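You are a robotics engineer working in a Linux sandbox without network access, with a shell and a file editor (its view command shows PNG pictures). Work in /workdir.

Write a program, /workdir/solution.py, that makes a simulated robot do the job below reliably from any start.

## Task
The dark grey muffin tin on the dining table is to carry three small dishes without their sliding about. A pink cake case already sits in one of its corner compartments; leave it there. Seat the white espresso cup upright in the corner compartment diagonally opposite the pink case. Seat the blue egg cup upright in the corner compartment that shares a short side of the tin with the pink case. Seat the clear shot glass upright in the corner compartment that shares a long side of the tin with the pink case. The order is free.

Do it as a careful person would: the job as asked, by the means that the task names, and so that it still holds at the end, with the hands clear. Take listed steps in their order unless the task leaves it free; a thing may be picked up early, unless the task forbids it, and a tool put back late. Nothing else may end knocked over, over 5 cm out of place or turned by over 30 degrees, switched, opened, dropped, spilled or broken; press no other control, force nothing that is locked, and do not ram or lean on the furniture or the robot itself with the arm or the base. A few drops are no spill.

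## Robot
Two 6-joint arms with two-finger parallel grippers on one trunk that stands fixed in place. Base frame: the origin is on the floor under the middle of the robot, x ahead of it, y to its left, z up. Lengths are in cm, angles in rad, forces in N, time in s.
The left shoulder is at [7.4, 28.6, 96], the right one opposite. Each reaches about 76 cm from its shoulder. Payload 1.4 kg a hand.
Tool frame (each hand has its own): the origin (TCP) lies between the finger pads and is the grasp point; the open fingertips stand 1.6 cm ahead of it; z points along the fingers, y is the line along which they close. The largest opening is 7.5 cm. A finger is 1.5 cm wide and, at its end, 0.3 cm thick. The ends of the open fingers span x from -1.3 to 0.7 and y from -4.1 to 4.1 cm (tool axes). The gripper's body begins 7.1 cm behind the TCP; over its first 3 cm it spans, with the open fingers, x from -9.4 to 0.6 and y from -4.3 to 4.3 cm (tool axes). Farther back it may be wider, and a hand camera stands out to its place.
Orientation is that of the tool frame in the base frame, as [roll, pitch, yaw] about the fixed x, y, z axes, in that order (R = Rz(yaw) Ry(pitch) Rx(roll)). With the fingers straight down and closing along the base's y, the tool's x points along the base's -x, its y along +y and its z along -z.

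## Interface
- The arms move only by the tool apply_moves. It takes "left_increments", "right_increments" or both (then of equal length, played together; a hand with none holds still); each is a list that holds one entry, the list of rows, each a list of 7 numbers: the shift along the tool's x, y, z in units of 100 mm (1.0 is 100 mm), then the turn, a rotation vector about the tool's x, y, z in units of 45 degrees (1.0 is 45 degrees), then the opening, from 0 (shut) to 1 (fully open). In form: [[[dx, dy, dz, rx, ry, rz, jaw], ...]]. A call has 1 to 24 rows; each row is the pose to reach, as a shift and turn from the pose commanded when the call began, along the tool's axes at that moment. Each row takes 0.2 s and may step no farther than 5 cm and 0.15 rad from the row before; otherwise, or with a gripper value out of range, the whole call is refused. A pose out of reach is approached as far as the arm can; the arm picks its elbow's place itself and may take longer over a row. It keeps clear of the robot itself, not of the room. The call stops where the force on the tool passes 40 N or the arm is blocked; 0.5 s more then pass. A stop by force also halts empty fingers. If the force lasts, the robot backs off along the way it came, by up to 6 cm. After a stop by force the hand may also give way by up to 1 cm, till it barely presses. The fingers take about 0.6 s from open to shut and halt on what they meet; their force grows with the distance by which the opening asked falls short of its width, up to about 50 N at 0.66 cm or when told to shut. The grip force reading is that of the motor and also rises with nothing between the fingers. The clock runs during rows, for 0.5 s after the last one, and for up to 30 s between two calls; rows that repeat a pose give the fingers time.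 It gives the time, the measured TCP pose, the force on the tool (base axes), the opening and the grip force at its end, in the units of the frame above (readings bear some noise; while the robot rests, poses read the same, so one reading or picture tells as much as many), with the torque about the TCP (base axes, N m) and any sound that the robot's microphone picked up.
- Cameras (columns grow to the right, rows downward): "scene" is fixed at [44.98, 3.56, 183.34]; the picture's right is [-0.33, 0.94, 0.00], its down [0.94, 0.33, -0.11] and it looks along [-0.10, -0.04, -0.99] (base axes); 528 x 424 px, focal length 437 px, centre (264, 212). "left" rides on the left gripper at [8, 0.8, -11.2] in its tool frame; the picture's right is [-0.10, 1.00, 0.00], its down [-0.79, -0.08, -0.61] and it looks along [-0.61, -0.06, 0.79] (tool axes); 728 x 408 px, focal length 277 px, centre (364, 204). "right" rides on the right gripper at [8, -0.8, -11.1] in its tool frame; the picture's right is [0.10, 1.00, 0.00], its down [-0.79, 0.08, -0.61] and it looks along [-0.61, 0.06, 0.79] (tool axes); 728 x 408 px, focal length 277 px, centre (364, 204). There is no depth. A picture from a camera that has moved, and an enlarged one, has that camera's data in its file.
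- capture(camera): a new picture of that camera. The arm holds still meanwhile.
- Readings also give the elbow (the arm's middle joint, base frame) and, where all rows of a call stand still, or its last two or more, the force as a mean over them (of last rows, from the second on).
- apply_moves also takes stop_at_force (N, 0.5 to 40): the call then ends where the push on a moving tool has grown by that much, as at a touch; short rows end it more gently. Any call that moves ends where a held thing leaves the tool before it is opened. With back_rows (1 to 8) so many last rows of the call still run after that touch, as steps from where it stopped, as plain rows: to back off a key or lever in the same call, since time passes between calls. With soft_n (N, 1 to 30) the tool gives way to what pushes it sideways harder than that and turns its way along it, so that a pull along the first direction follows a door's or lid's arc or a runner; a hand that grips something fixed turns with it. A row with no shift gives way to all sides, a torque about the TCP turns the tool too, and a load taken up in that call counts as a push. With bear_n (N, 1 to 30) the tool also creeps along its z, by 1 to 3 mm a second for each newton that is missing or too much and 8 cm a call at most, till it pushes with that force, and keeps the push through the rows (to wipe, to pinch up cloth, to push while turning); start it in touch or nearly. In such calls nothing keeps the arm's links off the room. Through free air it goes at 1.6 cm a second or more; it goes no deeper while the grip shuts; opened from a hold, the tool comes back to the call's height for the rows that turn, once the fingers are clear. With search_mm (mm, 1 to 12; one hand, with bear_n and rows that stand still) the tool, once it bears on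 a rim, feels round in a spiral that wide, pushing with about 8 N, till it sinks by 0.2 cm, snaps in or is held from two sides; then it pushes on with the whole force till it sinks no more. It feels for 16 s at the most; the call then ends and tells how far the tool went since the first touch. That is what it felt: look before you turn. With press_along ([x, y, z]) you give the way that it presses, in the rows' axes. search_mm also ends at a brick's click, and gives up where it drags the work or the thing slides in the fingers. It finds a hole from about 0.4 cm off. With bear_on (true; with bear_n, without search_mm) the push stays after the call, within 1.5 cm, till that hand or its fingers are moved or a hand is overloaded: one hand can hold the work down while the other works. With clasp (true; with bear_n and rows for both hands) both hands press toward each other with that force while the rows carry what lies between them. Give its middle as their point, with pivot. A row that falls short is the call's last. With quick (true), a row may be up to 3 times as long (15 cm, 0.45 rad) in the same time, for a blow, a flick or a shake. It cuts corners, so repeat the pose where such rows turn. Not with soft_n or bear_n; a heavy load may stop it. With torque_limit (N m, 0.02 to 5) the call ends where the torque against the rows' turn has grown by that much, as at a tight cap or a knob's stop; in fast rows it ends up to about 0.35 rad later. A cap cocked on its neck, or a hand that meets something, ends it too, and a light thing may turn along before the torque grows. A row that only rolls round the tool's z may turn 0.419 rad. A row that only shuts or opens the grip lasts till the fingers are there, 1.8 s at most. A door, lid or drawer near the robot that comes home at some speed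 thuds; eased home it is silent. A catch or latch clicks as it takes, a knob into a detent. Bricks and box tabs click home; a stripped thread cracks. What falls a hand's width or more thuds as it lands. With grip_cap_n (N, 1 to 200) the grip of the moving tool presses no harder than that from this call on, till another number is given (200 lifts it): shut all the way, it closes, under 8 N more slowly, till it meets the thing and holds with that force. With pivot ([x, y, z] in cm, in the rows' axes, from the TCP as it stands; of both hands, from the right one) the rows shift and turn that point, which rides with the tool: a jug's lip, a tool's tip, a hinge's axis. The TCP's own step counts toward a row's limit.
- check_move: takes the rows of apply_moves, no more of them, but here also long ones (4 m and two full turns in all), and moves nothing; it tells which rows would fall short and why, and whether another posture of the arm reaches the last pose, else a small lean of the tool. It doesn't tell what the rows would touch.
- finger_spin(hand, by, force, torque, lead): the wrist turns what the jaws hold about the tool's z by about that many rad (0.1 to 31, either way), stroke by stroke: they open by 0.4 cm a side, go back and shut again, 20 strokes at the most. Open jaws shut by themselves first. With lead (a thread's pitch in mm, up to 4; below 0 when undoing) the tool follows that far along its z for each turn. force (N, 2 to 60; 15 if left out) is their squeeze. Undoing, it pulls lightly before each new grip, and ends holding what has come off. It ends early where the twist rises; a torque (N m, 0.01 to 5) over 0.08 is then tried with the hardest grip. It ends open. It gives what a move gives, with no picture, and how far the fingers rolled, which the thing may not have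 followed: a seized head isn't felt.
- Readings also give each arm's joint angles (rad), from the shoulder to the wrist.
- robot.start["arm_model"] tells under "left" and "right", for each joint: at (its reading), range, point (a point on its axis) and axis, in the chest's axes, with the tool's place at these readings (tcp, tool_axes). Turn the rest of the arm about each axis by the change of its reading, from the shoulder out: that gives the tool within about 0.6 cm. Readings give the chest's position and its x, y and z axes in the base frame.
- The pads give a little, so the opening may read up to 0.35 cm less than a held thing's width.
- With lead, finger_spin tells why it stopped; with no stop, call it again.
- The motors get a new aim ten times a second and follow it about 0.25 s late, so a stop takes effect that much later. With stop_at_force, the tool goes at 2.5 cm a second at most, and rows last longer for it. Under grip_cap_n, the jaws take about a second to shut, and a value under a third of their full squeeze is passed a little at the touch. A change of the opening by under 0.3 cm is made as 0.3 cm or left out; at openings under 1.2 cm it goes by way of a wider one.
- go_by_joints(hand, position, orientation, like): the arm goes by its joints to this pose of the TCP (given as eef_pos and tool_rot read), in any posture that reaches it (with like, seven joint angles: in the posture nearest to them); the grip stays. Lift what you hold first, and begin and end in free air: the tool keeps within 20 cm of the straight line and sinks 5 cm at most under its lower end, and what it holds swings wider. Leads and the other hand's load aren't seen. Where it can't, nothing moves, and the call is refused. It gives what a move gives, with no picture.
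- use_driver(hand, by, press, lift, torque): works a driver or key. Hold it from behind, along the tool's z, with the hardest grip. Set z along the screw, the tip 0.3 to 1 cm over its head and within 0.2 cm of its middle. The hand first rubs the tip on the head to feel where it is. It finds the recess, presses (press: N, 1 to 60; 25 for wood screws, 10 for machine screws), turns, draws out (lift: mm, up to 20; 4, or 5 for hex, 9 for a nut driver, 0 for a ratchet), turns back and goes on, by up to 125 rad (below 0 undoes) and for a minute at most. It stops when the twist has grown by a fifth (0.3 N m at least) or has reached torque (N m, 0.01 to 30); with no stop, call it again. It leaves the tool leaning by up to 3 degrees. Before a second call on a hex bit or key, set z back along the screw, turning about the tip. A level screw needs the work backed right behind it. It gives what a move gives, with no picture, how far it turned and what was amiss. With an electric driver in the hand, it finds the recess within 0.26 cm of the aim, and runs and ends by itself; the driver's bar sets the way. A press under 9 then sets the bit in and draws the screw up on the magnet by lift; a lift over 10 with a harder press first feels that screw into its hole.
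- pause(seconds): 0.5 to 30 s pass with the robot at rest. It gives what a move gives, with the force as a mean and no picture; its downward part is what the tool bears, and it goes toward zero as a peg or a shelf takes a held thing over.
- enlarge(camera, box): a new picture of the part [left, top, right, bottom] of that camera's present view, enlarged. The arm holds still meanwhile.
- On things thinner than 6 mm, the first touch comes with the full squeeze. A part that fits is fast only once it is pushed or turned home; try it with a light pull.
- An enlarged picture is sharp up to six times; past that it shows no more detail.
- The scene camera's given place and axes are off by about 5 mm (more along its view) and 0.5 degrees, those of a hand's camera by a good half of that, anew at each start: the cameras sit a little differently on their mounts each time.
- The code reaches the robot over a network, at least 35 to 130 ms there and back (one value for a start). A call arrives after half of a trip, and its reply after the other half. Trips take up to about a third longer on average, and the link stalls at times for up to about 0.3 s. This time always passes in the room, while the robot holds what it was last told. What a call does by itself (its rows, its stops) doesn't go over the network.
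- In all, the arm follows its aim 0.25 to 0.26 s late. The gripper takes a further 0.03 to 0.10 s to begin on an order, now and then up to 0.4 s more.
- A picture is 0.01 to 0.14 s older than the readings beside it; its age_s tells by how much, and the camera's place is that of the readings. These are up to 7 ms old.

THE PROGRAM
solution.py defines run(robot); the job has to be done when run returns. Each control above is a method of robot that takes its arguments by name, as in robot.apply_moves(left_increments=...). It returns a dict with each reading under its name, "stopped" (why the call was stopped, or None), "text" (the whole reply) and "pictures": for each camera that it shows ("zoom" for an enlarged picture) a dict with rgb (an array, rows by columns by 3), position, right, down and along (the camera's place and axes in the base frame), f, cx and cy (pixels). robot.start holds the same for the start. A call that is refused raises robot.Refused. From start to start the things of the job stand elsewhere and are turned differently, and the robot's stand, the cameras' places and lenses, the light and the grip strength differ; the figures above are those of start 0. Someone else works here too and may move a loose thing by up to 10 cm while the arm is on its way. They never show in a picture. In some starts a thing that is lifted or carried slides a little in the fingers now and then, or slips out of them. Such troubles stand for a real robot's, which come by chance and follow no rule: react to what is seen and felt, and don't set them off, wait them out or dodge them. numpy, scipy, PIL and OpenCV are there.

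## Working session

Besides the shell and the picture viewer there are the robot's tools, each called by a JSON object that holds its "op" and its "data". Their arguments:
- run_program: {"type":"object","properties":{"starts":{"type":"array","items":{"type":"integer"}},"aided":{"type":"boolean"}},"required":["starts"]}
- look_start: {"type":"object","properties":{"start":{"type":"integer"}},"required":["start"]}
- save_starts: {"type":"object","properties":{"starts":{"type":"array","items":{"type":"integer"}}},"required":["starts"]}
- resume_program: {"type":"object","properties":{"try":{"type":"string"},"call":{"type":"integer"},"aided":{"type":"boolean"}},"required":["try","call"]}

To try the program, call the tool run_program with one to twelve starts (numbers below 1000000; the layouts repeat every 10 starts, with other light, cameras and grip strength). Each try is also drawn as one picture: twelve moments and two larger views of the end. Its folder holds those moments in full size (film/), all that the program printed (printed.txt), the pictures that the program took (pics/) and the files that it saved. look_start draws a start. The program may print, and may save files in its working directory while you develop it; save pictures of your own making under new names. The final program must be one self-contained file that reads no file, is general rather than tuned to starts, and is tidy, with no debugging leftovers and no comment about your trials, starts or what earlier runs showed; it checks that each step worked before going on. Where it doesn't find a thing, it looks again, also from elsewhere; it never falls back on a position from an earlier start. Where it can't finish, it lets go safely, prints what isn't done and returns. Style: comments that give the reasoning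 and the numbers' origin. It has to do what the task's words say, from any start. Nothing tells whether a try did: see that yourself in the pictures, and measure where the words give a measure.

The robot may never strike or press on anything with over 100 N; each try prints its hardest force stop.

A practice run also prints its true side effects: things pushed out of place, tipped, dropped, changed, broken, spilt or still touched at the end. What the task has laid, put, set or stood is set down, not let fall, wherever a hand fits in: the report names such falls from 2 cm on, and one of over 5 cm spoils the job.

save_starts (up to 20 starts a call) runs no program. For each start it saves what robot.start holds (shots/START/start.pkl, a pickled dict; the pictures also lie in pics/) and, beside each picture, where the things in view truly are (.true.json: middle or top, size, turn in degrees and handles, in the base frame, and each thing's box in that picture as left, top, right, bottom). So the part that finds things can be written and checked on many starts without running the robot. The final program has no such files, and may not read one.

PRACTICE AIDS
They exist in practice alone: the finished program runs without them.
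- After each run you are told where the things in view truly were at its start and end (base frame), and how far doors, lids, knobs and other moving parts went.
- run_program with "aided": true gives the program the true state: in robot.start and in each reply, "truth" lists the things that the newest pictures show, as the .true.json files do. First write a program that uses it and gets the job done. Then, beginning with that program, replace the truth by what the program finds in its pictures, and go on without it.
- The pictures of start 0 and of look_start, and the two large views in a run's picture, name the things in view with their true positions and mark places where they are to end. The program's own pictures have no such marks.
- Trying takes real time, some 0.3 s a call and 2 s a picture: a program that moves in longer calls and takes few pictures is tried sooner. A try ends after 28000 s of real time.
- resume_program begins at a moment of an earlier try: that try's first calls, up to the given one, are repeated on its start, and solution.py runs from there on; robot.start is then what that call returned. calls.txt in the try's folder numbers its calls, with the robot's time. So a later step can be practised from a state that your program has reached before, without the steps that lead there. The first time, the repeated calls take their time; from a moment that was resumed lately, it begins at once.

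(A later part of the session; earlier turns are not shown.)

```bash
cd /workdir; ls; ls dev dev/parts; wc -l dev/parts/*; cat dev/build.sh; cat dev/parts/10_head.py dev/parts/40_arm.py
```

```text
__pycache__
dev
pics
runs
shots
solution.py
start0
v
dev:
base0.py
build.sh
calib_run.py
dbg.py
ed.py
ev.py
exp.sh
fits.py
kin.py
lib.py
lib_v3.py
mont.py
obs.pkl
parts
parts_v1
parts_v2
parts_v3
pq.sh
pr.sh
ps.sh
scen.py
t1.py
t10.py
t11.py
t12.py
t13.py
t14.py
t15.py
t16.py
t17.py
t18.py
t19.py
t2.py
t20.py
t21.py
t3.py
t4.py
t5.py
t6.py
t7.py
t8.py
t9.py
vis0.py

dev/parts:
10_head.py
20_vision.py
30_scene.py
35_room.py
40_arm.py
45_plan.py
50_job.py
90_debug.py
  147 dev/parts/10_head.py
  374 dev/parts/20_vision.py
  181 dev/parts/30_scene.py
  129 dev/parts/35_room.py
  331 dev/parts/40_arm.py
  188 dev/parts/45_plan.py
  394 dev/parts/50_job.py
   87 dev/parts/90_debug.py
 1831 total
#!/bin/bash
# dev build: with debug lines. "final": strip them. "scen MODES": add the practice scenario.
cd /workdir
if [ "$1" = final ]; then cat dev/parts/[1-8]*.py | grep -v '#DBG' | sed -e :a -e '/^\n*$/{$d;N;ba' -e '}' > solution.py
else cat dev/parts/*.py > solution.py; fi
if [ "$1" = scen ]; then sed "s/= MODES/= $2/" dev/scen.py >> solution.py; fi
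cat dev/parts/*.py > dev/lib.py
python3 -m py_compile solution.py && wc -l solution.py
"""Seat an espresso cup, a shot glass and an egg cup in three corners of a muffin tin.

The overhead camera tells roughly where things are. The arms' readings are off by degrees and
by up to a centimetre, so all fine work is steered by the hand's camera: known shapes are fitted
to the edges in its pictures. The fingertips tell where that camera sits on the hand, the tin's
compartments tell how the hand lies in the room, and a dish's outline tells where the dish is.

The job goes in rounds: survey the table, then move one dish one step nearer to its seat. So a
dish that has been moved or has slipped is simply found anew, and one that has fallen over is
stood up on the table first.

Lengths are in cm, angles in rad, and places in the base frame unless said otherwise.
"""
import copy
from collections import Counter
from contextlib import suppress
from dataclasses import dataclass
from itertools import chain

import cv2
import numpy as np
from scipy.ndimage import map_coordinates
from scipy.spatial.transform import Rotation

UP = np.array([0.0, 0.0, 1.0])
DEG = np.pi / 180

# The furniture and the tin. The compartments ("wells") are measured in hand camera pictures.
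TABLE_Z = 76.0
TIN_TOP_Z = TABLE_Z + 3.35
TIN_FLOOR_Z = TABLE_Z + 0.45
TIN_HALF = np.array([17.5, 13.25])      # half of the long and of the short side
WELL_PITCH = np.array([8.0, 8.3])       # along the long and the short side
WELL_RADIUS, WELL_FLOOR_RADIUS = 3.49, 2.5
WELLS = [(i, j) for i in (-1.5, -0.5, 0.5, 1.5) for j in (-1, 0, 1)]    # in pitches
RIM_POINTS = 28                         # with which a well is sought in a picture


@dataclass(frozen=True)
class Dish:
    """A dish as a solid of revolution, measured in enlarged pictures."""
    name: str
    profile: tuple      # (radius, height) from the foot up to the rim
    bore: float         # inner radius of the rim
    well: tuple         # the compartment that it belongs in
    perch: float = 0.0  # how far above that compartment's floor its taper holds the dish
    floor: tuple = ()   # (radius, height) of its inner floor, if that has a sharp edge
    # The most tilt that passes for upright. A flat foot either stands square on the well's floor
    # or leans far more than this against its wall, so this is just the error of a measurement.
    slant: float = 9 * DEG

    @property
    def radius(self):
        return self.profile[-1][0]

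    @property
    def height(self):
        return self.profile[-1][1]


# The tin's axes are chosen to point at the pink case, so it is always in well (1.5, 1). The
# other corner of its short side is then (1.5, -1), and that of its long side (-1.5, 1).
CASE = Dish("cake case", ((2.4, 0), (3.2, 3.0)), 3.1, (1.5, 1), 0.15)
CUP = Dish("espresso cup", ((1.8, 0), (2.8, 1.5), (3.08, 5.5)), 2.78, (-1.5, -1), 0.65,
           (1.53, 0.3), 4.5 * DEG)      # it sits like a ball in a cone, at any small tilt
GLASS = Dish("shot glass", ((1.7, 0), (2.28, 5.5)), 2.05, (-1.5, 1))
EGG_CUP = Dish("egg cup", ((1.98, 0), (1.88, 0.4), (0.75, 1.2), (0.9, 1.45), (2.0, 2.6),
                           (2.27, 4.8)), 2.01, (1.5, -1))
LYING_TILT = 85 * DEG       # all three taper by 4 to 6 degrees

# Outline of one fully open finger as its camera sees it (tool frame): along the outer side to
# the tip and back along the inner side. Mean of fits to pictures with many camera mounts.
FINGER_OUTLINE = np.array([(0.75, 5.19, -3.3), (0.70, 4.41, -1.31), (0.52, 4.03, 1.67),
                           (0.53, 3.75, 1.52), (-0.52, 3.75, 1.53), (-1.97, 3.75, -0.11)])
FINGERTIP = np.array([0.0, 0.0, 1.55])      # between the ends of the pads (tool frame)
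FULL_GAP = 7.5


class Trouble(Exception):
    """A step did not work; the table has to be looked at afresh."""


def turn(rotvec):
    return Rotation.from_rotvec(rotvec).as_matrix()


def rotvec_of(matrix):
    return Rotation.from_matrix(matrix).as_rotvec()


def inverted(matrix):
    return np.swapaxes(matrix, -1, -2)


def rotated(matrix, v):
    return (matrix @ v[..., None])[..., 0]


def norm(v):
    return np.linalg.norm(v, axis=-1)


def unit(v):
    return v / (norm(v)[..., None] + 1e-12)


def heading(angle):
    return np.stack([np.cos(angle), np.sin(angle), np.zeros_like(angle)], -1)


def angle_between(a, b):
    return np.arccos(np.clip((a * b).sum(-1), -1, 1))


def turn_onto(a, b):
    """The smallest rotation that takes one direction to another."""
    return turn(unit(np.cross(a, b)) * angle_between(a, b))


def axes_along(z):
    """Three axes at right angles, as columns, of which the last is given."""
    x = unit(np.cross(z, (0, 1, 0) if abs(z[2]) > 0.99 else UP))
    return np.stack([x, np.cross(z, x), z], 1)


def at_height(xy, z):
    return np.concatenate([xy[..., :2], np.full(xy.shape[:-1] + (1,), float(z))], -1)


def grid(xs, ys):
    return np.stack(np.meshgrid(xs, ys, indexing="ij"), -1)


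def corner_distance(a, b):
    """Signed distance from a body, given the signed distances from two faces at right angles."""
    return np.hypot(np.maximum(a, 0), np.maximum(b, 0)) + np.minimum(np.maximum(a, b), 0)


def spaced(points, order, apart, count):
    """Up to `count` indices from `order`, skipping points within `apart` of an earlier one."""
    chosen = []
    while len(order) and len(chosen) < count:
        chosen.append(order[0])
        order = order[norm(points[order] - points[order[0]]) > apart]
    return chosen


# ------------------------------------------------------------------------------------ the arms

JOINTS = [0, 1, 3, 4, 5, 6]         # the third of the seven readings is no joint
SHOULDER, ELBOW, ROLL = 1, 2, 5     # among those six
# How far each joint stays behind its command after a slow move, either way (measured).
FRICTION = np.array([0.0038, 0.0130, 0.0065, 0.0050, 0.0052, 0.0048])
# What the readings may be off by: each joint's angle, and a shift that includes the overhead
# camera's error. These nine numbers tell the hand's true pose within 0.2 cm in any posture.
BIAS_SPREAD = np.append(np.array([0.5, 0.5, 1, 3, 2, 2]) * DEG, (1.5, 1.5, 0.5))
GRIP_N = 20         # some twenty times a dish's weight, and far from harming china or glass
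TRAVEL, CARRY, CREEP = 2.7, 1.3, 0.7        # mean cm a row
TURN_CM = 33        # a row may go 5 cm or 0.15 rad, so a radian counts as this many cm

# The hand as balls (x, y, z, radius in the tool frame), from overhead pictures of it. A finger
# is a flat wedge with a heel that stands far out; its y counts from its gripping face.
FINGER_BALLS = np.array([
    (-0.35, 0.15, 1.4, 0.2), (0.35, 0.15, 1.4, 0.2), (-1.1, 0.2, 0.5, 0.25), (0.4, 0.25, 0.2, 0.3),
    (-1.9, 0.25, -0.4, 0.3), (0.3, 0.35, -1.2, 0.4), (-3.0, 0.35, -1.5, 0.45),
    (-4.3, 0.5, -2.7, 0.6), (0.1, 0.6, -2.8, 0.7), (-6.3, 0.9, -4.4, 1.0), (-8.7, 1.1, -5.2, 1.1),
    (-3.0, 1.1, -5.0, 1.2), (-0.3, 1.1, -5.2, 1.2)])
BODY_BALLS = np.array([
    (-8.0, 0, -7.5, 2.0), (-1.0, 0, -7.0, 1.8), (-4.5, 0, -8.0, 3.2), (-4.5, 0, -12.0, 3.4),
    (-4.5, 0, -16.6, 4.8), (2.0, 0, -12.0, 0.8), (5.0, 0, -12.0, 0.8), (8.0, 0, -12.0, 2.0)])


def hand_balls(gap):
    """Middles and radii of the hand's balls. The radii include a margin that grows with the
    distance from the fingertips, as the camera watches only those."""
    finger = FINGER_BALLS + (0, gap / 2, 0, 0)
    balls = np.vstack([finger, finger * (1, -1, 1, 1), BODY_BALLS])
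    return balls[:, :3], balls[:, 3] + 0.1 + 0.05 * norm((balls[:, :3] - FINGERTIP)[:, ::2])


def least_squares(matrix, wanted):
    """Solves one or many linear systems, slightly damped for where they are singular."""
    square = inverted(matrix) @ matrix + 1e-4 * np.eye(matrix.shape[-1])
    return np.linalg.solve(square, inverted(matrix) @ wanted[..., None])[..., 0]


def pose_error(tcp, axes, at, at_axes):
    """The shift and the turn that lead from the second pose to the first."""
    return np.concatenate([tcp - at, rotvec_of(axes @ inverted(at_axes))], -1)


def tool_axes(yaw, lean):
    """Fingers down, then leaned outward by `lean` toward the heading `yaw`."""
    return turn(yaw * UP) @ turn((0, -lean, 0)) @ np.diag([-1.0, 1.0, -1.0])


class Arm:
    """One arm. `tcp` and `axes` are the hand's pose as best known: the readings, corrected by
    what its camera has seen. Goals are given in the same terms."""

    def __init__(self, robot, side):
        self.robot, self.side = robot, side
        start, model = robot.start, robot.start["arm_model"][side]
        chest, chest_axes = np.array(start["chest position"]), np.array(start["chest axes"])
        self.joint_points = np.array(model["point"])[JOINTS] @ chest_axes + chest
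        self.joint_axes = unit(np.array(model["axis"])[JOINTS] @ chest_axes)
        self.model_joints = np.array(model["at"])[JOINTS]
        self.model_pose = (np.array(model["tcp"]) @ chest_axes + chest,
                           turn(rotvec_of((np.array(model["tool_axes"]) @ chest_axes).T)))
        self.low, self.high = (np.array(model["range"])[JOINTS] + (0.03, -0.03)).T
        # The elbow is straight at 0.24. Near to that, its friction reads as a force of 40 N.
        # Folded beyond 2.9, the arm no longer follows its rows.
        self.low[ELBOW], self.high[ELBOW] = 0.7, 2.9
        self.base = self.joint_points[0]

        self.bias, self.doubt = np.zeros(9), np.diag(BIAS_SPREAD ** 2)
        self.aligned = False                                # whether the bias has been measured
        self.friction, self.sag = FRICTION, np.zeros(6)     # each joint's lag
        self.jaw = 1.0
        self.held = None                                    # a dish's pose in the tool frame
        self.take_readings(start)
        self.commanded = self.joints

        view = View(start["pictures"][side])
        self.camera_place = (view.place - self.tcp) @ self.axes     # as given (tool frame)
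        self.camera_axes = self.axes.T @ view.axes
        self.camera_shift, self.camera_score = np.zeros(3), 0.0     # as found from the fingers

    # -- state

    def take_readings(self, reply):
        self.joints = np.array(reply[self.side + "_joint angles"])[JOINTS]
        self.gap = reply[self.side + "_finger_gap"]
        self.follow(np.array(reply[self.side + "_eef_pos"]),
                    Rotation.from_euler("xyz", reply[self.side + "_tool_rot"]).as_matrix())

    def follow(self, tcp, axes):
        """Take on the joint angles that give this reading; it is finer than their own."""
        for _ in range(4):
            *at, jacobian = self.forward(self.joints)
            self.joints = self.joints + least_squares(jacobian, pose_error(tcp, axes, *at))

    @property
    def tcp(self):
        return self.pose_at(self.joints)[0]

    @property
    def axes(self):
        return self.pose_at(self.joints)[1]

    @property
    def load(self):
        """Where the held dish is in the room."""
        return self.held.in_room(self.tcp, self.axes)

    def grips(self, dish):
        """Whether the gap fits the dish. It tapers by up to 0.6 cm, and the pads give 0.35."""
        return -1.1 < self.gap - 2 * dish.radius < 0.5

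    def bearing(self, point):
        return np.arctan2(point[..., 1] - self.base[1], point[..., 0] - self.base[0])

    # -- kinematics, for one pose or for many at once

    def forward(self, joints):
        """The place and axes that the readings give at these joint angles, and the Jacobian."""
        rotation, shift, lines = np.eye(3), np.zeros(3), []
        for point, axis, angle in zip(self.joint_points, self.joint_axes,
                                      (joints - self.model_joints).T):
            point, axis = rotation @ point + shift, rotation @ axis
            lines.append((point, axis))
            step = turn(axis * angle[..., None])
            rotation, shift = step @ rotation, rotated(step, shift - point) + point
        tcp = rotation @ self.model_pose[0] + shift
        columns = [np.concatenate(np.broadcast_arrays(np.cross(axis, tcp - point), axis), -1)
                   for point, axis in lines]
        return tcp, rotation @ self.model_pose[1], np.stack(columns, -1)

    def pose_at(self, joints):
        """As forward, but where the hand truly is."""
        tcp, axes, jacobian = self.forward(joints + self.bias[:6])
        return tcp + self.bias[6:], axes, jacobian

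    def joints_for(self, tcp, axes):
        """Joint angles (elbow up) for a pose. Where a joint is at its end, the hand keeps to
        the place and leans instead; NaN if even that does not do."""
        joints = np.zeros(tcp.shape[:-1] + (6,)) + (0.0, 0.6, 1.7, 0.7, np.pi / 2, 0.0)
        sense = np.sign(self.joint_axes[0, 2])      # the arms are mirror images
        roll = self.bearing(tcp) - np.arctan2(-axes[..., 0, 1], axes[..., 1, 1])
        joints[..., 0] = sense * self.bearing(tcp)
        joints[..., ROLL] = sense * ((roll + np.pi) % (2 * np.pi) - np.pi)
        for _ in range(14):
            *at, jacobian = self.pose_at(joints)
            error = pose_error(tcp, axes, *at)
            # A joint that is beyond its end is drawn back by a stiff spring.
            back = np.clip(joints, self.low, self.high) - joints
            springs = 300 * np.eye(6) * (back != 0)[..., None]
            step = least_squares(np.concatenate([jacobian, springs], -2),
                                 np.concatenate([error, 300 * back], -1))
            joints += step / np.maximum(1, np.abs(step).max(-1, keepdims=True) / 0.4)
        joints = np.clip(joints, self.low, self.high)
        error = pose_error(tcp, axes, *self.pose_at(joints)[:2])
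        near = (norm(error[..., :3]) < 0.1) & (norm(error[..., 3:]) < 0.4)
        return np.where(near[..., None], joints, np.nan)

    def leeway(self, joints):
        """How far the tightest joint is from its end."""
        return np.minimum(joints - self.low, self.high - joints).min(-1)

    # -- moving

    def play(self, rows):
        """Play rows; a call that ends early is a trouble."""
        reply = self.robot.apply_moves(**{self.side + "_increments": [rows]}, grip_cap_n=GRIP_N)
        self.take_readings(reply)
        if reply["stopped"] or "out of reach" in reply["text"]:
            self.commanded = self.joints
            raise Trouble(reply["stopped"] or "the arm falls short")

    def send(self, path, pace):
        """Command a smooth move through some joint angles. Rows that are worked out from joint
        angles cannot be out of reach."""
        path = np.vstack([self.commanded, path])
        if np.isnan(path).any():
            raise Trouble("a pose is out of reach")
        path = np.linspace(path[:-1], path[1:], 10, axis=1).reshape(-1, 6)
        places, rotations, _ = self.forward(path)
        swings = norm(rotvec_of(inverted(rotations[:-1]) @ rotations[1:]))
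        steps = np.maximum(norm(np.diff(places, axis=0)), TURN_CM * swings)
        marks = np.append(0, np.cumsum(steps + 1e-6))
        # A call has up to 24 rows. It eases in and out, so its top speed is 1.57 times the mean.
        calls = int(np.ceil(marks[-1] / pace / 22))
        count = int(np.ceil(marks[-1] / pace / calls)) + 2
        ease = (1 - np.cos(np.linspace(0, np.pi, count + 1)[1:])) / 2
        for call in range(calls):
            at = (call + ease) / calls * marks[-1]
            joints = np.stack([np.interp(at, marks, column) for column in path.T], 1)
            place, rotation, _ = self.forward(joints)
            start, axes, _ = self.forward(self.commanded)
            self.play(np.column_stack([(place - start) @ axes / 10,
                                       rotvec_of(axes.T @ rotation) / (np.pi / 4),
                                       np.full(count, self.jaw)]).tolist())
            self.commanded = joints[-1]

    def lead(self, path):
        """Commands for going through some joint angles, and the way that each joint last turns.

        Friction holds each joint back by a fixed angle, 6 mm at the tool in all, so the command
        leads by that angle in the direction that the joint has to turn.
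        """
        at, way, commands = self.joints, np.zeros(6), []
        for joints in path:
            turns = np.abs(joints - at) > 0.0015
            at, way = np.where(turns, joints, at), np.where(turns, np.sign(joints - at), way)
            commands.append(joints + np.where(way != 0, self.sag + way * self.friction,
                                              self.commanded - self.joints))
        return np.clip(commands, self.low, self.high), way

    def go(self, path, pace):
        """Go through some joint angles in free air, and learn from how far each falls short.
        Friction differs from start to start, and sag with posture and load."""
        commands, way = self.lead(path)
        before = self.joints #DBG
        self.send(commands, pace)
        log(f"   move {self.side} {np.round(self.pose_at(path[-1])[0], 1)} miss {np.round(self.tcp - self.pose_at(path[-1])[0], 2)} gap {self.gap} elbow {self.joints[2]:.2f}") #DBG
        log_joints(self, before, path[-1], commands[-1], pace) #DBG
        short = np.clip(path[-1] - self.joints, -0.02, 0.02)
        self.sag = np.clip(self.sag + 0.45 * (way != 0) * short, -0.02, 0.02)
        self.friction = np.clip(self.friction + 0.25 * way * short, FRICTION / 3, 1.6 * FRICTION)

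    def move(self, tcp, axes, pace=TRAVEL, within=np.inf):
        """Go to a pose, and correct twice at most until the readings are `within` (cm) of it."""
        for speed in (pace, CREEP, CREEP):
            self.go([self.joints_for(tcp, axes)], speed)
            if norm(self.tcp - tcp) < within:
                return
            if norm(self.tcp - tcp) > 1.5:
                raise Trouble("the arm is held up")

    def touch(self, tcp, axes):
        """Creep toward a pose that lies a little beyond what the hand's load will meet."""
        self.send(self.lead([self.joints_for(tcp, axes)])[0], CREEP)
        log(f"   touch {self.side} {np.round(tcp, 1)} miss {np.round(self.tcp - tcp, 2)} gap {self.gap} elbow {self.joints[2]:.2f}") #DBG

    def relax(self):
        """Take back the push on whatever the hand has met."""
        self.send(self.joints + self.sag, CREEP)

    def back_off(self, distance):
        """Draw the hand back along its fingers."""
        self.move(self.tcp - distance * self.axes[:, 2], self.axes, CARRY)

    def set_gap(self, gap):
        self.jaw = float(np.clip(gap / FULL_GAP, 0, 1))
        self.play([[0.0] * 6 + [self.jaw]] * 3)

    # -- seeing

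    def find_fingers(self, view):
        """Learn where the camera sits on the hand from the open fingers' outline. The picture
        with the clearest outline counts, as the dark fingers are faint in front of the tin."""
        view.place, view.axes = self.camera_place, self.camera_axes     # in the tool frame
        fit = fit_contour(view, finger_contour, FINGERTIP, (1e-4,) * 3 + (0.3,) * 3,
                          (3, 2, 1.3, 1.3), 2000)
        log(f"   fingers {fit.score:.2f} {np.round(-fit.motion[3:], 2)}") #DBG
        if fit.score > max(self.camera_score, 0.5):
            self.camera_shift, self.camera_score = -fit.motion[3:], fit.score

    def pose_camera(self, view):
        """Give a view its camera's corrected pose."""
        view.place = self.tcp + self.axes @ (self.camera_place + self.camera_shift)
        view.axes = self.axes @ self.camera_axes

    def hide_hand(self, view):
        """Blank out the hand in a picture of its own camera."""
        root = [(0.9, 7.2, -5.6), (0.9, 3.75, -5.6), (-6.5, 3.75, -5.2)]
        finger = np.vstack([FINGER_OUTLINE, root]) - (0, (FULL_GAP - self.gap) / 2, 0)
        palm = np.array([(x, y, z) for x in (-9.4, 0.6) for y in (-6, 6) for z in (-5.6, -9)])
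        for points in (finger, finger * (1, -1, 1), palm):
            view.hide(points @ self.axes.T + self.tcp, int(view.f / 90))

    def hide_arm(self, view):
        """Blank out the parked arm in an overhead picture; its elbow is 30 cm above its base."""
        hand = hand_balls(FULL_GAP)[0] @ self.axes.T + self.tcp
        view.hide(np.vstack([hand, self.base, self.base + 30 * UP]), int(5 * view.scale(self.tcp)))

    def look(self):
        view = View(self.robot.capture(camera=self.side)["pictures"][self.side])
        # The picture brings the newest readings along, in the form of its camera's pose.
        rotation = view.axes @ self.camera_axes.T
        self.follow(view.place - rotation @ self.camera_place, rotation)
        if self.gap > FULL_GAP - 0.1 and self.camera_score < 0.9:
            self.find_fingers(view)
        self.pose_camera(view)
        self.hide_hand(view)
        return view

    def look_closely(self, view, pose):
        """An enlarged picture of a dish that is expected at `pose`."""
        zoom = enlarge(self.robot, self.side, view, pose.middle, 5.5)
        if zoom is not None:
            self.hide_hand(zoom)
        return zoom

    def align(self, view, tin, poses):
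        """Correct the hand's pose, and the view's, by the wells that the view shows.
        Returns whether they fit, or None if too little of them is in view to tell."""
        clear = view.copy()
        for pose in poses:
            clear.hide(pose.hull(), 4)
        rims = tin.rims([index for index in WELLS if index != CASE.well])
        wells = clear.shows(rims[0]).sum() / RIM_POINTS
        if wells < (1.2 if self.aligned else 3.5):
            return None
        # At first the hand is off by up to 6 degrees and the overhead camera by up to 2 cm.
        if self.aligned:
            spread, blurs = np.repeat([0.6 * DEG, 0.4], 3), (5, 3, 3, 2, 2, 1.3)
        else:
            spread, blurs = np.repeat([3.0 * DEG, 1.2], 3), (8, 8, 5, 5, 3, 3, 2, 2, 1.3)
        fit = fit_contour(clear, lambda _eye: rims, self.tcp, spread, blurs)
        log(f"   align {self.side} {fit.score:.2f} w{wells:.1f} rot {np.round(fit.motion[:3] / DEG, 1)} shift {np.round(fit.motion[3:], 2)}") #DBG
        show("tin", clear, fit.apply(rims[0])) #DBG
        if fit.score < 0.6:     # a true fit scores 0.75 to 0.95
            return False if wells > 2.5 else None

        # A Kalman filter's step. Five wells tell the pose within 0.1 cm and 0.2 degrees; the
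        # bias is allowed to drift a little, as the joints bend with posture and load.
        tcp, axes, jacobian = self.pose_at(self.joints)
        effect = np.hstack([jacobian, np.eye(6, 3)])
        noise = np.diag(np.repeat([0.1, 0.2 * DEG], 3) ** 2) * 5 / wells
        doubt = self.doubt + np.diag(np.repeat([0.03 * DEG, 0.08], (6, 3)) ** 2)
        gain = doubt @ effect.T @ np.linalg.inv(effect @ doubt @ effect.T + noise)
        self.bias = self.bias + gain @ pose_error(fit.undo(tcp), fit.rotation.T @ axes, tcp, axes)
        self.doubt, self.aligned = doubt - gain @ effect @ doubt, True
        self.pose_camera(view)
        return True
```

```bash
cd /workdir; cat dev/parts/45_plan.py
```

```text
# ------------------------------------------------------------------------------------ planning

ROLLS = np.arange(0, 360, 15) * DEG
PITCHES = np.arange(-180, 180, 5) * DEG
# Kinds of grip: how far below the rim the pads sit, how far the fingertips reach beyond the
# dish's axis, and a cost. The first leaves the dish room to slide; the short ones fit into a well.
BITES = ((1.0, 1.25, 0.0), (1.6, 1.25, 0.1), (0.4, 1.25, 0.3), (2.6, 1.25, 0.6),
         (0.5, 0.75, 1.2), (1.7, 0.75, 1.2))
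LEAST_SLACK, SLACK = 0.4, 0.75      # between each open finger and the dish
APPROACH = 6.0                      # straight run of the hand along its fingers
CLUTTER_COST = 100.0                # more than any sum of other costs


@dataclass
class Hold:
    """A pose of the hand that has a dish between its fingers."""
    cost: float
    arm: Arm
    grip: Pose          # the dish in the tool frame
    tcp: np.ndarray
    axes: np.ndarray
    gap: float          # as wide as the fingers may open there

    def fitted_to(self, pose):
        """The hand's place and axes for the same grip, if the dish is at `pose`."""
        axes = turn_onto(self.axes @ self.grip.axis, pose.axis) @ self.axes
        return pose.rim - axes @ self.grip.rim, axes


class Planner:
    """Chooses how to grip a dish and where to put it.

    The fingers always close across the dish. A grip is then the fingers' angle to its axis and
    their place along it, and the hand is still free to roll round that axis. One grip has to
    serve at both ends of a move. If none leads to the seat, the dish is stood on the table
    first, and if even that is impossible it is laid down in a handier direction.
    """

    def __init__(self, room, arms, dish):
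        self.room, self.arms, self.dish = room, arms, dish
        axes = -np.stack([np.sin(PITCHES), 0 * PITCHES, np.cos(PITCHES)], 1)
        self.grips = [Pose(dish, FINGERTIP - beyond * UP + depth * axis, axis)
                      for depth, beyond, _ in BITES for axis in axes]
        # Looking along a dish's axis, the camera cannot tell how it is tilted.
        end_on = np.abs(axes @ unit(arms[0].camera_place)) > np.cos(25 * DEG)
        self.grip_costs = np.concatenate([cost + 3 * end_on for _, _, cost in BITES])
        self._holds, self._stages = {}, [[(room.tin.seat(dish), 0.0)]]

    def holds(self, arm, pose, grips):
        """For each grip, the best way for an arm to hold the dish at `pose`. The cost of one
        that hits something or is out of reach is infinite."""
        frames = inverted(np.array([grip.frame() for grip in grips]))
        axes = (pose.frame() @ turn(ROLLS[:, None] * UP) @ frames[:, None]).reshape(-1, 3, 3)
        tcps = pose.rim - rotated(axes, np.repeat([grip.rim for grip in grips], len(ROLLS), 0))
        costs, spare = np.full(len(axes), np.inf), np.zeros(len(axes))
        lean = angle_between(axes[:, :, 2], -UP)
        keep = np.flatnonzero((lean < 65 * DEG) & (norm(tcps - arm.base) < 76))
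        middles, radii = hand_balls(2 * (self.dish.radius + LEAST_SLACK))
        spare[keep] = np.inf
        for back in (0, 1.5, 3.5, APPROACH):
            balls = tcps[keep, None] + (middles - back * UP) @ inverted(axes[keep])
            room = (self.room.clearance(balls, self.dish) - radii).min(1)
            spare[keep] = np.minimum(spare[keep], room)
            keep = keep[room > 0]
        if len(keep):
            tcp, rotation = tcps[keep], axes[keep]
            joints, raised, drawn = (arm.joints_for(tcp + away, rotation)
                                     for away in (0, 4 * UP, -APPROACH * rotation[:, :, 2]))
            easy = (arm.leeway(joints) > 0.1) & (arm.leeway(raised) > 0) & (arm.leeway(drawn) > 0)
            balls = tcp[:, None] + middles @ inverted(rotation)
            cluttered = (self.room.clutter_clearance(balls) < radii + 1).any(1)
            # Each term is 1 where it begins to be awkward: a leaning hand, a slanted grip, a
            # rolled wrist, a stretched or a folded elbow and a tight place.
            cost = ((lean[keep] / (45 * DEG)) ** 2 + (rotation[:, 2, 1] / np.sin(25 * DEG)) ** 2
                    + (joints[:, ROLL] / (100 * DEG)) ** 2
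                    + (np.maximum(1.3 - raised[:, ELBOW], 0) / 0.45) ** 2
                    + (np.maximum(drawn[:, ELBOW] - 2.4, 0) / 0.25) ** 2
                    + (np.maximum(0.6 - spare[keep], 0) / 0.35) ** 2 + CLUTTER_COST * cluttered)
            costs[keep[easy]] = cost[easy]
        # Spare room is shared between the fingers' inner and outer sides.
        gaps = 2 * (self.dish.radius + np.clip(LEAST_SLACK + spare / 2, LEAST_SLACK, SLACK))
        best = costs.reshape(len(grips), -1).argmin(1) + len(ROLLS) * np.arange(len(grips))
        return [Hold(costs[k], arm, grip, tcps[k], axes[k], gaps[k])
                for k, grip in zip(best, grips)]

    def all_holds(self, arm, pose):
        if (arm, pose) not in self._holds:
            self._holds[arm, pose] = self.holds(arm, pose, self.grips)
        return self._holds[arm, pose]

    def link(self, start, goal):
        """The cost of the cheapest move from one pose to another, and its hold at the start."""
        best = np.inf, None
        # A long way from the dish's middle, the grip has to bear a torque when the dish lies.
        lever = max(np.sin(start.tilt), np.sin(goal.tilt)) * np.array(
            [norm(grip.middle - FINGERTIP + UP) for grip in self.grips])
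        for arm in self.arms:
            picks = self.all_holds(arm, start)
            costs = self.grip_costs + (lever / 2.5) ** 2 + [hold.cost for hold in picks]
            if np.isfinite(costs).any():
                costs += [hold.cost for hold in self.all_holds(arm, goal)]
            if costs.min() < best[0]:
                best = costs.min(), picks[costs.argmin()]
        return best

    def stage(self, steps):
        """Poses that are this many moves from the seat, each with the cost of those moves."""
        while len(self._stages) <= steps:
            later = [entry for stage in self._stages for entry in stage]
            axes = [UP] if len(self._stages) == 1 else LYING_AXES[::3]
            poses = [Pose.around(self.dish, spot, axis).on_table() for axis in axes
                     for arm in self.arms for spot in self.room.free_spots(self.dish, arm.base)]
            costs = [min(self.link(pose, goal)[0] + rest for goal, rest in later) for pose in poses]
            self._stages.append([entry for entry in zip(poses, costs) if np.isfinite(entry[1])])
        return self._stages[steps]

    def best_move(self, offer):
        """The goal and the hold of the move that leaves the fewest more to do. offer(goal)
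        gives the cost and the hold for going there."""
        best = np.inf, None, None
        for steps in range(3):
            for goal, rest in self.stage(steps):
                cost, hold = offer(goal)
                if cost + rest < best[0]:
                    best = cost + rest, goal, hold
            if best[0] < CLUTTER_COST:
                break
        if best[1] is None:
            raise Trouble(f"no way to move the {self.dish.name} is within reach")
        log(f"   PLAN stage {steps} cost {best[0]:.1f} goal {np.round(best[1].middle, 1)} tilt {best[1].tilt / DEG:.0f} {best[2].arm.side} grip {np.round(best[2].grip.rim, 1)} pitch {np.arctan2(*-best[2].grip.axis[::2]) / DEG:.0f} z {np.round(best[2].axes[:, 2], 2)} y {np.round(best[2].axes[:, 1], 2)} gap {best[2].gap:.1f}") #DBG
        return best[1:]

    def pick(self, pose):
        """The hold with which to pick the dish up."""
        if not any(np.isfinite(hold.cost) for arm in self.arms
                   for hold in self.all_holds(arm, pose)):
            raise Trouble(f"the fingers cannot get at the {self.dish.name}")
        return self.best_move(lambda goal: self.link(pose, goal))[1]

    def put(self, arm, goal=None):
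        """Where to put the dish as it now sits in the hand, and the hold there; a given goal is
        kept if it can be. Set down with a tilt of up to 8 degrees the dish rights itself, which
        helps where room is short."""
        tilts = np.array([0, -4, 4, -8, 8]) * DEG
        grips = [Pose.around(self.dish, arm.held.middle, turn((0, tilt, 0)) @ arm.held.axis)
                 for tilt in tilts]

        def offer(pose):
            holds = self.holds(arm, pose, grips)
            costs = (3 * tilts / self.dish.slant) ** 2 + [hold.cost for hold in holds]
            return costs.min(), holds[costs.argmin()]

        cost, hold = (np.inf, None) if goal is None else offer(goal)
        return (goal, hold) if np.isfinite(cost) else self.best_move(offer)


def route(room, arm, tcp, axes):
    """Joint angles on the way to a goal, raised just enough to clear everything; so the way
    may begin above the hand, and end above the goal.

    The joints turn evenly, as that stays within reach however far the hand has to turn. A dish
    is carried low, to keep its fall short if it slips."""
    joints = np.linspace(arm.joints, arm.joints_for(tcp, axes), 30)
    if np.isnan(joints).any():
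        raise Trouble("a pose is out of reach")
    places, rotations, jacobians = arm.pose_at(joints)
    middles, radii = hand_balls(arm.gap)
    held = arm.held
    if held is not None:
        hull = held.hull()
        middles, radii = np.vstack([middles, hull]), np.append(radii, np.full(len(hull), 0.4))
    # A moving hand strays from its path, and the more so the more it tips on the way.
    radii = radii + (2.5 if held is None else 1.0 + 1.2 * angle_between(*rotations[[0, -1], 2]))
    balls = places[:, None] + middles @ inverted(rotations)
    lowest = (balls[..., 2] - radii).min(1)
    for level in TABLE_Z + np.arange(0.05, 20, 0.2):
        lift = (np.maximum(np.linspace(*lowest[[0, -1]], len(lowest)), level) - lowest)[:, None]
        lifted = balls + lift[..., None] * UP
        clear = np.minimum(room.clearance(lifted, held and held.dish),
                           room.clutter_clearance(lifted, strays_only=held is not None))
        if (clear > radii).all():
            break
    raised = arm.joints_for(places + lift * UP, rotations)
    # Where the arm is too far stretched to raise the hand straight up, its shoulder alone does.
    joints[:, SHOULDER] += lift[:, 0] / jacobians[:, 2, SHOULDER]
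    return np.where(np.isnan(raised), joints, raised)
```

```bash
cd /workdir; cat dev/parts/50_job.py
```

```text
# ------------------------------------------------------------------------------------- the job

# The cup comes last: it hangs in its well by its round shoulder, and a jolt of the tin tilts it.
DISHES = (EGG_CUP, GLASS, CUP)
# Middles of the squares, 22 cm wide, in which the table is searched for a lost dish.
TILES = at_height(grid((42, 64), (-44, -22, 0, 22, 44)).reshape(-1, 2), TIN_TOP_Z + 1)
ROUNDS = 30         # four if all goes well; a fall costs up to four more
MOST_FAILURES = 7   # with one dish, or with the survey
# Evidence that it takes to overturn a pose that was guessed, and one that was measured from near.
GUESSED, MEASURED = 4, 14


class Job:
    def __init__(self, robot):
        self.robot = robot
        self.arms = [Arm(robot, "left"), Arm(robot, "right")]
        self.room = self.first_view = None
        self.hints = {}             # for each dish, the poses that the latest survey suggests
        self.last_seen = {}         # each dish's latest sure pose
        self.seated = set()         # seen from near in their seats, and not moved since
        self.fresh = set()          # those of them that were seen after the latest grip
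        self.failures = Counter()   # by dish; None stands for the survey

    # -- going places

    def travel(self, arm, tcp, axes):
        """Go over everything to a pose, or to as near above it as is safe at speed."""
        path = route(self.room, arm, tcp, axes)
        if norm(arm.pose_at(path[0])[0] - arm.tcp) > 1:
            arm.go(path[:1], CARRY)
        arm.go(path[1:], TRAVEL if arm.held is None else CARRY)

    def park(self, arm, swing=50 * DEG):
        """Take the hand out of the overhead camera's way, at the height where it began."""
        yaw = np.sign(arm.base[1]) * swing
        tcp, axes = at_height(arm.base + 27 * heading(yaw), 98), tool_axes(yaw / 2, 15 * DEG)
        if norm(arm.tcp - tcp) < 3:
            return
        if self.room is None:
            arm.move(tcp, axes)
        else:
            self.travel(arm, tcp, axes)

    def make_way(self, arm):
        for other in self.arms:
            if other is not arm:
                self.park(other)

    def face(self, arm, point, distance):
        """Point the open hand at a place from that far away, as steeply as a bent elbow allows.
        Returns whether that is within reach."""
        for lean in np.arange(10, 61, 5) * DEG:
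            axes = tool_axes(arm.bearing(point), lean)
            tcp = point - distance * axes[:, 2]
            joints = arm.joints_for(tcp, axes)
            if arm.leeway(joints) > 0.15 and joints[ELBOW] > 1.0:
                self.make_way(arm)
                self.travel(arm, tcp, axes)
                return True
        return False

    def align(self, arm):
        """Before an arm's first work, learn over the tin what its readings are off by."""
        tin = self.room.tin
        for nearer, distance in ((4, 14), (7, 18), (10, 13)):
            point = tin.centre - nearer * heading(arm.bearing(tin.centre))
            if not arm.aligned and self.face(arm, point, distance):
                arm.align(arm.look(), tin, self.room.poses.values())
        if not arm.aligned:
            raise Trouble(f"the {arm.side} camera does not make out the tin")

    def nearest_arm(self, point):
        arm = min(self.arms, key=lambda arm: norm(point - arm.base))
        self.align(arm)
        return arm

    # -- finding from above

    def survey(self):
        """Find the tin and the dishes from above, with the hands out of the way."""
        for swing in np.array([50, 80, 30]) * DEG:
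            for arm in self.arms:
                self.park(arm, swing)
            view = View(self.robot.capture(camera="scene")["pictures"]["scene"])
            tin = find_tin(view)
            if tin is not None:
                break
        else:
            raise Trouble("the tin with the pink case is not to be seen")
        log("SURVEY tin", np.round(tin.centre, 2), np.round(tin.axes[0], 3)) #DBG
        for arm in self.arms:
            arm.hide_arm(view)
        self.first_view = self.first_view or view
        self.room = room = Room(view, tin, self.first_view)
        self.seated = {dish for dish in self.seated if self.is_still_seated(dish)}
        for dish in self.seated:
            room.add(self.last_seen[dish])

        # What is found is blanked out for the rest, so the plainest dish comes first.
        found = {dish: [] for dish in (EGG_CUP, CUP, GLASS) if dish not in self.seated}
        for search in (self.search_last_place, self.search_table):
            for dish in [dish for dish in found if dish not in room.poses]:
                for pose, evidence in search(dish):
                    # From so far away the distance is unsure, but the dish rests on something.
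                    pose = room.settled(room.dropped(pose, pose.middle - view.place))
                    found[dish].append((pose, evidence))
                    if evidence > SURE:
                        self.note(pose)
                        break
        for dish, fits in found.items():
            fits.sort(key=lambda fit: -fit[1])
            self.hints[dish] = [pose for pose, evidence in fits[:3] if evidence > LIKELY]
            if self.hints[dish]:
                room.add(self.hints[dish][0])
            log("   HINTS", dish.name, [(np.round(p.middle, 1).tolist(), round(p.tilt / DEG), round(e)) for p, e in fits[:4]]) #DBG
        show_map(room) #DBG

    def from_above(self, pose):
        zoom = enlarge(self.robot, "scene", self.room.overhead, pose.middle, 8)
        return self.room.blank(zoom, pose.dish)

    def check_from_above(self, pose):
        return fit_dish(self.from_above(pose), pose, 2 * DEG, (0.4, 0.4, 0.1), self.room.tin)

    def is_still_seated(self, dish):
        """Whether later work has plainly left a seated dish as it was."""
        if dish in self.fresh:
            return self.room.is_seated(self.last_seen[dish])
        pose, evidence = self.check_from_above(self.last_seen[dish])
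        return evidence > SURE and self.room.is_seated(pose)

    def search_last_place(self, dish):
        if dish in self.last_seen:
            yield self.check_from_above(self.last_seen[dish])

    def search_table(self, dish):
        """Fits of a dish where the table has changed since the start, however it may lie there,
        and wherever there is a ring like its rim."""
        room = self.room
        for place in room.new_places(dish):
            guess = Pose.around(dish, place, UP)
            yield identify(self.from_above(guess), room.tin, guess, 3.0)
        for guess in standing_guesses(room.blank(room.overhead, dish), room.tin, dish)[:4]:
            yield self.check_from_above(guess)

    def note(self, pose):
        pose = self.last_seen[pose.dish] = self.room.settled(pose)
        self.room.add(pose)
        return pose

    # -- finding from near

    def sweep(self, dish):
        """Poses of a dish that the hands' cameras suggest, as they pass over the table."""
        last = self.last_seen.get(dish, self.room.tin.seat(dish)).middle
        for tile in [at_height(last, TILES[0, 2]), *TILES[np.argsort(norm(TILES - last))]]:
            arm = self.nearest_arm(tile)
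            if not self.face(arm, tile, 18):
                continue
            view = arm.look()
            arm.align(view, self.room.tin, self.room.others(dish))
            blanked, fits = self.room.blank(view, dish), [(None, LIKELY)]
            for shift in at_height(grid((-8, 0, 8), (-8, 0, 8)).reshape(-1, 2), 0):
                for guess in any_guesses(blanked, self.room.tin, dish, tile + shift, 4.2, 5.0)[:1]:
                    zoom = self.room.blank(arm.look_closely(view, guess), dish)
                    fits.append(identify(zoom, self.room.tin, guess))
            pose, _ = best_of(fits)
            if pose is not None:
                yield self.room.settled(pose)

    def locate(self, dish):
        """A dish's pose as seen from near.

        If the survey's hints prove wrong, the dish has most likely just been moved, and a new
        survey is quicker than a sweep."""
        hints = self.hints[dish]
        if not hints or self.failures[dish] >= 2:
            hints = chain(hints, self.sweep(dish))
        for pose in hints:
            self.room.add(pose)
            arm = self.nearest_arm(pose.middle)
            if self.face(arm, pose.middle, 11):
                stands = pose.tilt == 0     # as only `settled` makes it
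                with suppress(Trouble):
                    return self.note(self.sight(arm, pose, 1 * DEG if stands else None, 0.8))
        raise Trouble(f"the {dish.name} is not where it was sought")

    def sight(self, arm, pose, tilt, shift, trust=GUESSED):
        """Measure a dish with the hand's camera, near where it is expected. If it does not fit
        well, or `tilt` is None, it is tried every way round."""
        view, tin = arm.look(), self.room.tin
        arm.align(view, tin, [*self.room.others(pose.dish), pose])
        zoom = self.room.blank(arm.look_closely(view, pose), pose.dish)
        fits = [fit_dish(zoom, pose, tilt or 8 * DEG, (shift, shift, 0.25), tin)]
        if tilt is None or best_of(fits)[1] < SURE:
            fits += [fit_dish(zoom, pose, 0.5 * DEG, 0.1, tin), identify(zoom, tin, pose, 2.0)]
        fits = [fit for fit in fits if fit[1] > LIKELY]
        if not fits:
            raise Trouble(f"the {pose.dish.name} is not where it was")
        # The dish is still about, but an unclear picture need not tell better where it is.
        return likeliest([(pose, trust), *fits], pose, trust)

    # -- handling

    def next_dish(self):
        """The dish to work on. After every second failure the others get their turn."""
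        left = [dish for dish in DISHES
                if dish not in self.seated and self.failures[dish] < MOST_FAILURES]
        return min(left, key=lambda dish: (self.room.is_blocked(dish), self.failures[dish] // 2),
                   default=None)

    def advance(self, dish):
        """Bring a dish one move nearer to its seat, or see that it is there."""
        log("ADVANCE", dish.name) #DBG
        pose = self.locate(dish)
        if not self.room.is_seated(pose):
            if self.room.is_blocked(dish):
                raise Trouble(f"something is in the way of the {dish.name}")
            pose = self.shift(pose)
        if self.room.is_seated(pose):
            self.seated.add(dish)
            self.fresh.add(dish)

    def shift(self, pose):
        """Pick a dish up and put it down. Returns its pose as seen afterwards."""
        dish = pose.dish
        planner = Planner(self.room, self.arms, dish)
        hold = planner.pick(pose)
        if not hold.arm.aligned:
            self.align(hold.arm)
            planner = Planner(self.room, self.arms, dish)
            hold = planner.pick(pose)
        arm = hold.arm
        self.make_way(arm)
        self.fresh.clear()
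        self.grip(hold, pose)
        try:
            goal = self.deliver(planner, arm)
        except (Trouble, self.robot.Refused):
            if arm.held is not None:
                arm.set_gap(0)      # gives the fingers time to shut, if the dish is gone
                if arm.grips(dish):
                    self.deliver(planner, arm, pose)
            raise
        pose = self.note(self.sight(arm, self.last_seen[dish], 4 * DEG, 0.4))
        if norm(pose.middle - goal.middle) > 2.5 or angle_between(pose.axis, goal.axis) > 0.5:
            raise Trouble(f"the {dish.name} did not stay as it was put")
        return pose

    def grip(self, hold, planned):
        """Close in on a dish step by step and grip it."""
        arm, pose, dish = hold.arm, planned, planned.dish
        tcp, axes = hold.fitted_to(pose)
        start = tcp - APPROACH * axes[:, 2]
        self.travel(arm, start, axes)
        arm.set_gap(hold.gap)
        if norm(start - arm.tcp) > 1:
            arm.move(start, axes, CARRY)
        for back in (3.0, 0, 0, 0, None):
            seen = self.sight(arm, pose, 1 * DEG if planned.tilt == 0 else 3 * DEG, 0.4, MEASURED)
            # The plan's margins hold only near to what it was made for.
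            turned = angle_between(seen.axis, planned.axis)
            if norm(seen.middle - planned.middle) > 2 or turned > 0.3:
                self.note(seen)
                raise Trouble(f"the {dish.name} is not as it seemed")
            pose = Pose(dish, seen.rim, self.room.settled(seen).axis)
            tcp, axes = hold.fitted_to(pose)
            log("   grip error", np.round((arm.tcp - tcp) @ axes, 2)) #DBG
            # A pad is 1.5 cm wide; within a third of that it bears on the dish's widest part.
            if norm(tcp - arm.tcp) < (0.5 if back is None else 0.3):
                break
            if back is None:
                raise Trouble("the hand does not settle on its place")
            arm.move(tcp - back * axes[:, 2], axes, CREEP, within=0.4 if back else 0.25)
        held = pose.in_hand(arm.tcp, arm.axes)
        arm.set_gap(0)
        log("   gap", arm.gap) #DBG
        if not arm.grips(dish):
            self.let_go(arm, hold.gap)
            raise Trouble(f"the fingers have missed the {dish.name}")
        arm.held = held.centred()

    def watch(self, arm):
        """Measure the dish in the hand, as it may slide there. Returns whether the wells are
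        where they should be, or None if they are out of view."""
        dish = arm.held.dish
        if not arm.grips(dish):
            raise Trouble(f"the {dish.name} has slipped")
        view = arm.look()
        wells_fit = arm.align(view, self.room.tin, [*self.room.others(dish), arm.load])
        zoom = self.room.blank(arm.look_closely(view, arm.load), dish)
        if zoom is None:
            return wells_fit
        hull = arm.load.hull()
        zoom.hide(hull[self.room.tin.hides(hull, zoom.place)], 0)
        # In the tool frame: the dish can slide and swing between the pads, but not across them.
        zoom.place, zoom.axes = (zoom.place - arm.tcp) @ arm.axes, arm.axes.T @ zoom.axes
        fits = [(arm.held, MEASURED / 2)]   # if the picture tells nothing, it has not slid
        for swing, slide, tries in ((0.3, 0.02, 600), (3, 0.2, 6000), (14, 0.6, 6000)):
            seen, evidence = fit_dish(zoom, arm.held.centred(), np.array([1, swing, 1]) * DEG,
                                      (slide, 0.04, slide), pivot=np.zeros(3), tries=tries)
            if seen.clearance(FINGERTIP - 0.2 * UP) < 0:
                fits.append((seen, evidence))
        arm.held = likeliest(fits, arm.held, MEASURED)
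        log("   held", np.round(arm.held.rim, 2), np.round(arm.held.axis, 2)) #DBG
        return wells_fit

    def deliver(self, planner, arm, goal=None):
        """Carry the held dish to a goal, or else to the best one, and set it down.
        Returns the goal that it was set down at."""
        _, hold = planner.put(arm, goal)
        arm.go(route(self.room, arm, hold.tcp, hold.axes)[:1], CARRY)
        self.watch(arm)
        # The hand makes up for a small swing of the dish between the fingers. After a larger one
        # the hold is chosen anew, less readily each time.
        for swing in np.array([5, 6, 8, 10, 12]) * DEG:
            planned = arm.held.axis
            goal, hold = planner.put(arm, goal)
            self.travel(arm, hold.tcp, hold.axes)
            into_tin = self.room.tin.distance(goal.middle) < 0
            if self.watch(arm) is False and into_tin:
                raise Trouble("the tin is not where it was")
            # The arm gives 1 cm to 5 N, so aiming a little too low is a light touch. Away from
            # the tin the hand's height is less sure.
            heights = (TIN_TOP_Z + 0.7 - goal.bottom, 1.0, -0.25) if into_tin else (1.0, -0.6)
            for height in heights:
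                if angle_between(planned, arm.held.axis) > swing:
                    break
                axes = hold.axes @ turn_onto(arm.held.axis, planned)
                dish = arm.held.in_room(np.zeros(3), axes)
                tcp = at_height(goal.foot - dish.foot, goal.bottom - dish.bottom + height)
                if height > 0:
                    arm.move(tcp, axes, CREEP, within=0.3)
                else:
                    arm.touch(tcp, axes)
                self.watch(arm)
            else:
                log("   down", np.round(arm.load.foot - goal.foot, 2)) #DBG
                if arm.load.bottom < goal.bottom + (0.4 if into_tin else 0.8):
                    self.let_go(arm, hold.gap)
                    return goal
        raise Trouble(f"the {planner.dish.name} does not go down")

    def let_go(self, arm, gap):
        """Open the fingers and draw the hand back along them."""
        arm.relax()
        if arm.held is not None:
            self.last_seen[arm.held.dish], arm.held = arm.load, None
        arm.set_gap(gap)
        arm.back_off(APPROACH)
        arm.set_gap(FULL_GAP)

    def free_hands(self):
        """Leave the hands open and above everything. A dish that could not even be put back is
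        lowered onto whatever is under it, so that it does not fall."""
        for arm in self.arms:
            if arm.held is not None and arm.grips(arm.held.dish):
                with suppress(Trouble, self.robot.Refused):
                    drop = self.room.dropped(arm.load).rim - arm.load.rim
                    arm.touch(arm.tcp + drop, arm.axes)
                with suppress(Trouble, self.robot.Refused):
                    self.let_go(arm, FULL_GAP)
            if arm.held is not None:
                self.last_seen[arm.held.dish], arm.held = self.room.dropped(arm.load), None
            with suppress(Trouble, self.robot.Refused):
                if arm.tcp[2] < TIN_TOP_Z + 8:      # the fingertips may be among the dishes
                    arm.back_off(APPROACH)
                if arm.jaw < 1:
                    arm.set_gap(FULL_GAP)


def run(robot):
    robot = Spy(robot) #DBG
    job = Job(robot)
    for _ in range(ROUNDS):
        dish = None
        try:
            job.survey()
            dish = job.next_dish()
            if dish is None:
                break
            job.advance(dish)
        except (Trouble, robot.Refused) as trouble:
            print(f"Starting afresh, as {trouble}.")
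            log("TROUBLE", trouble) #DBG
            job.failures[dish] += 1
            job.free_hands()
        if job.failures[None] >= MOST_FAILURES:
            break
    for dish in DISHES:
        if dish not in job.seated:
            print(f"Not done: the {dish.name} was not seen upright in its compartment.")
```

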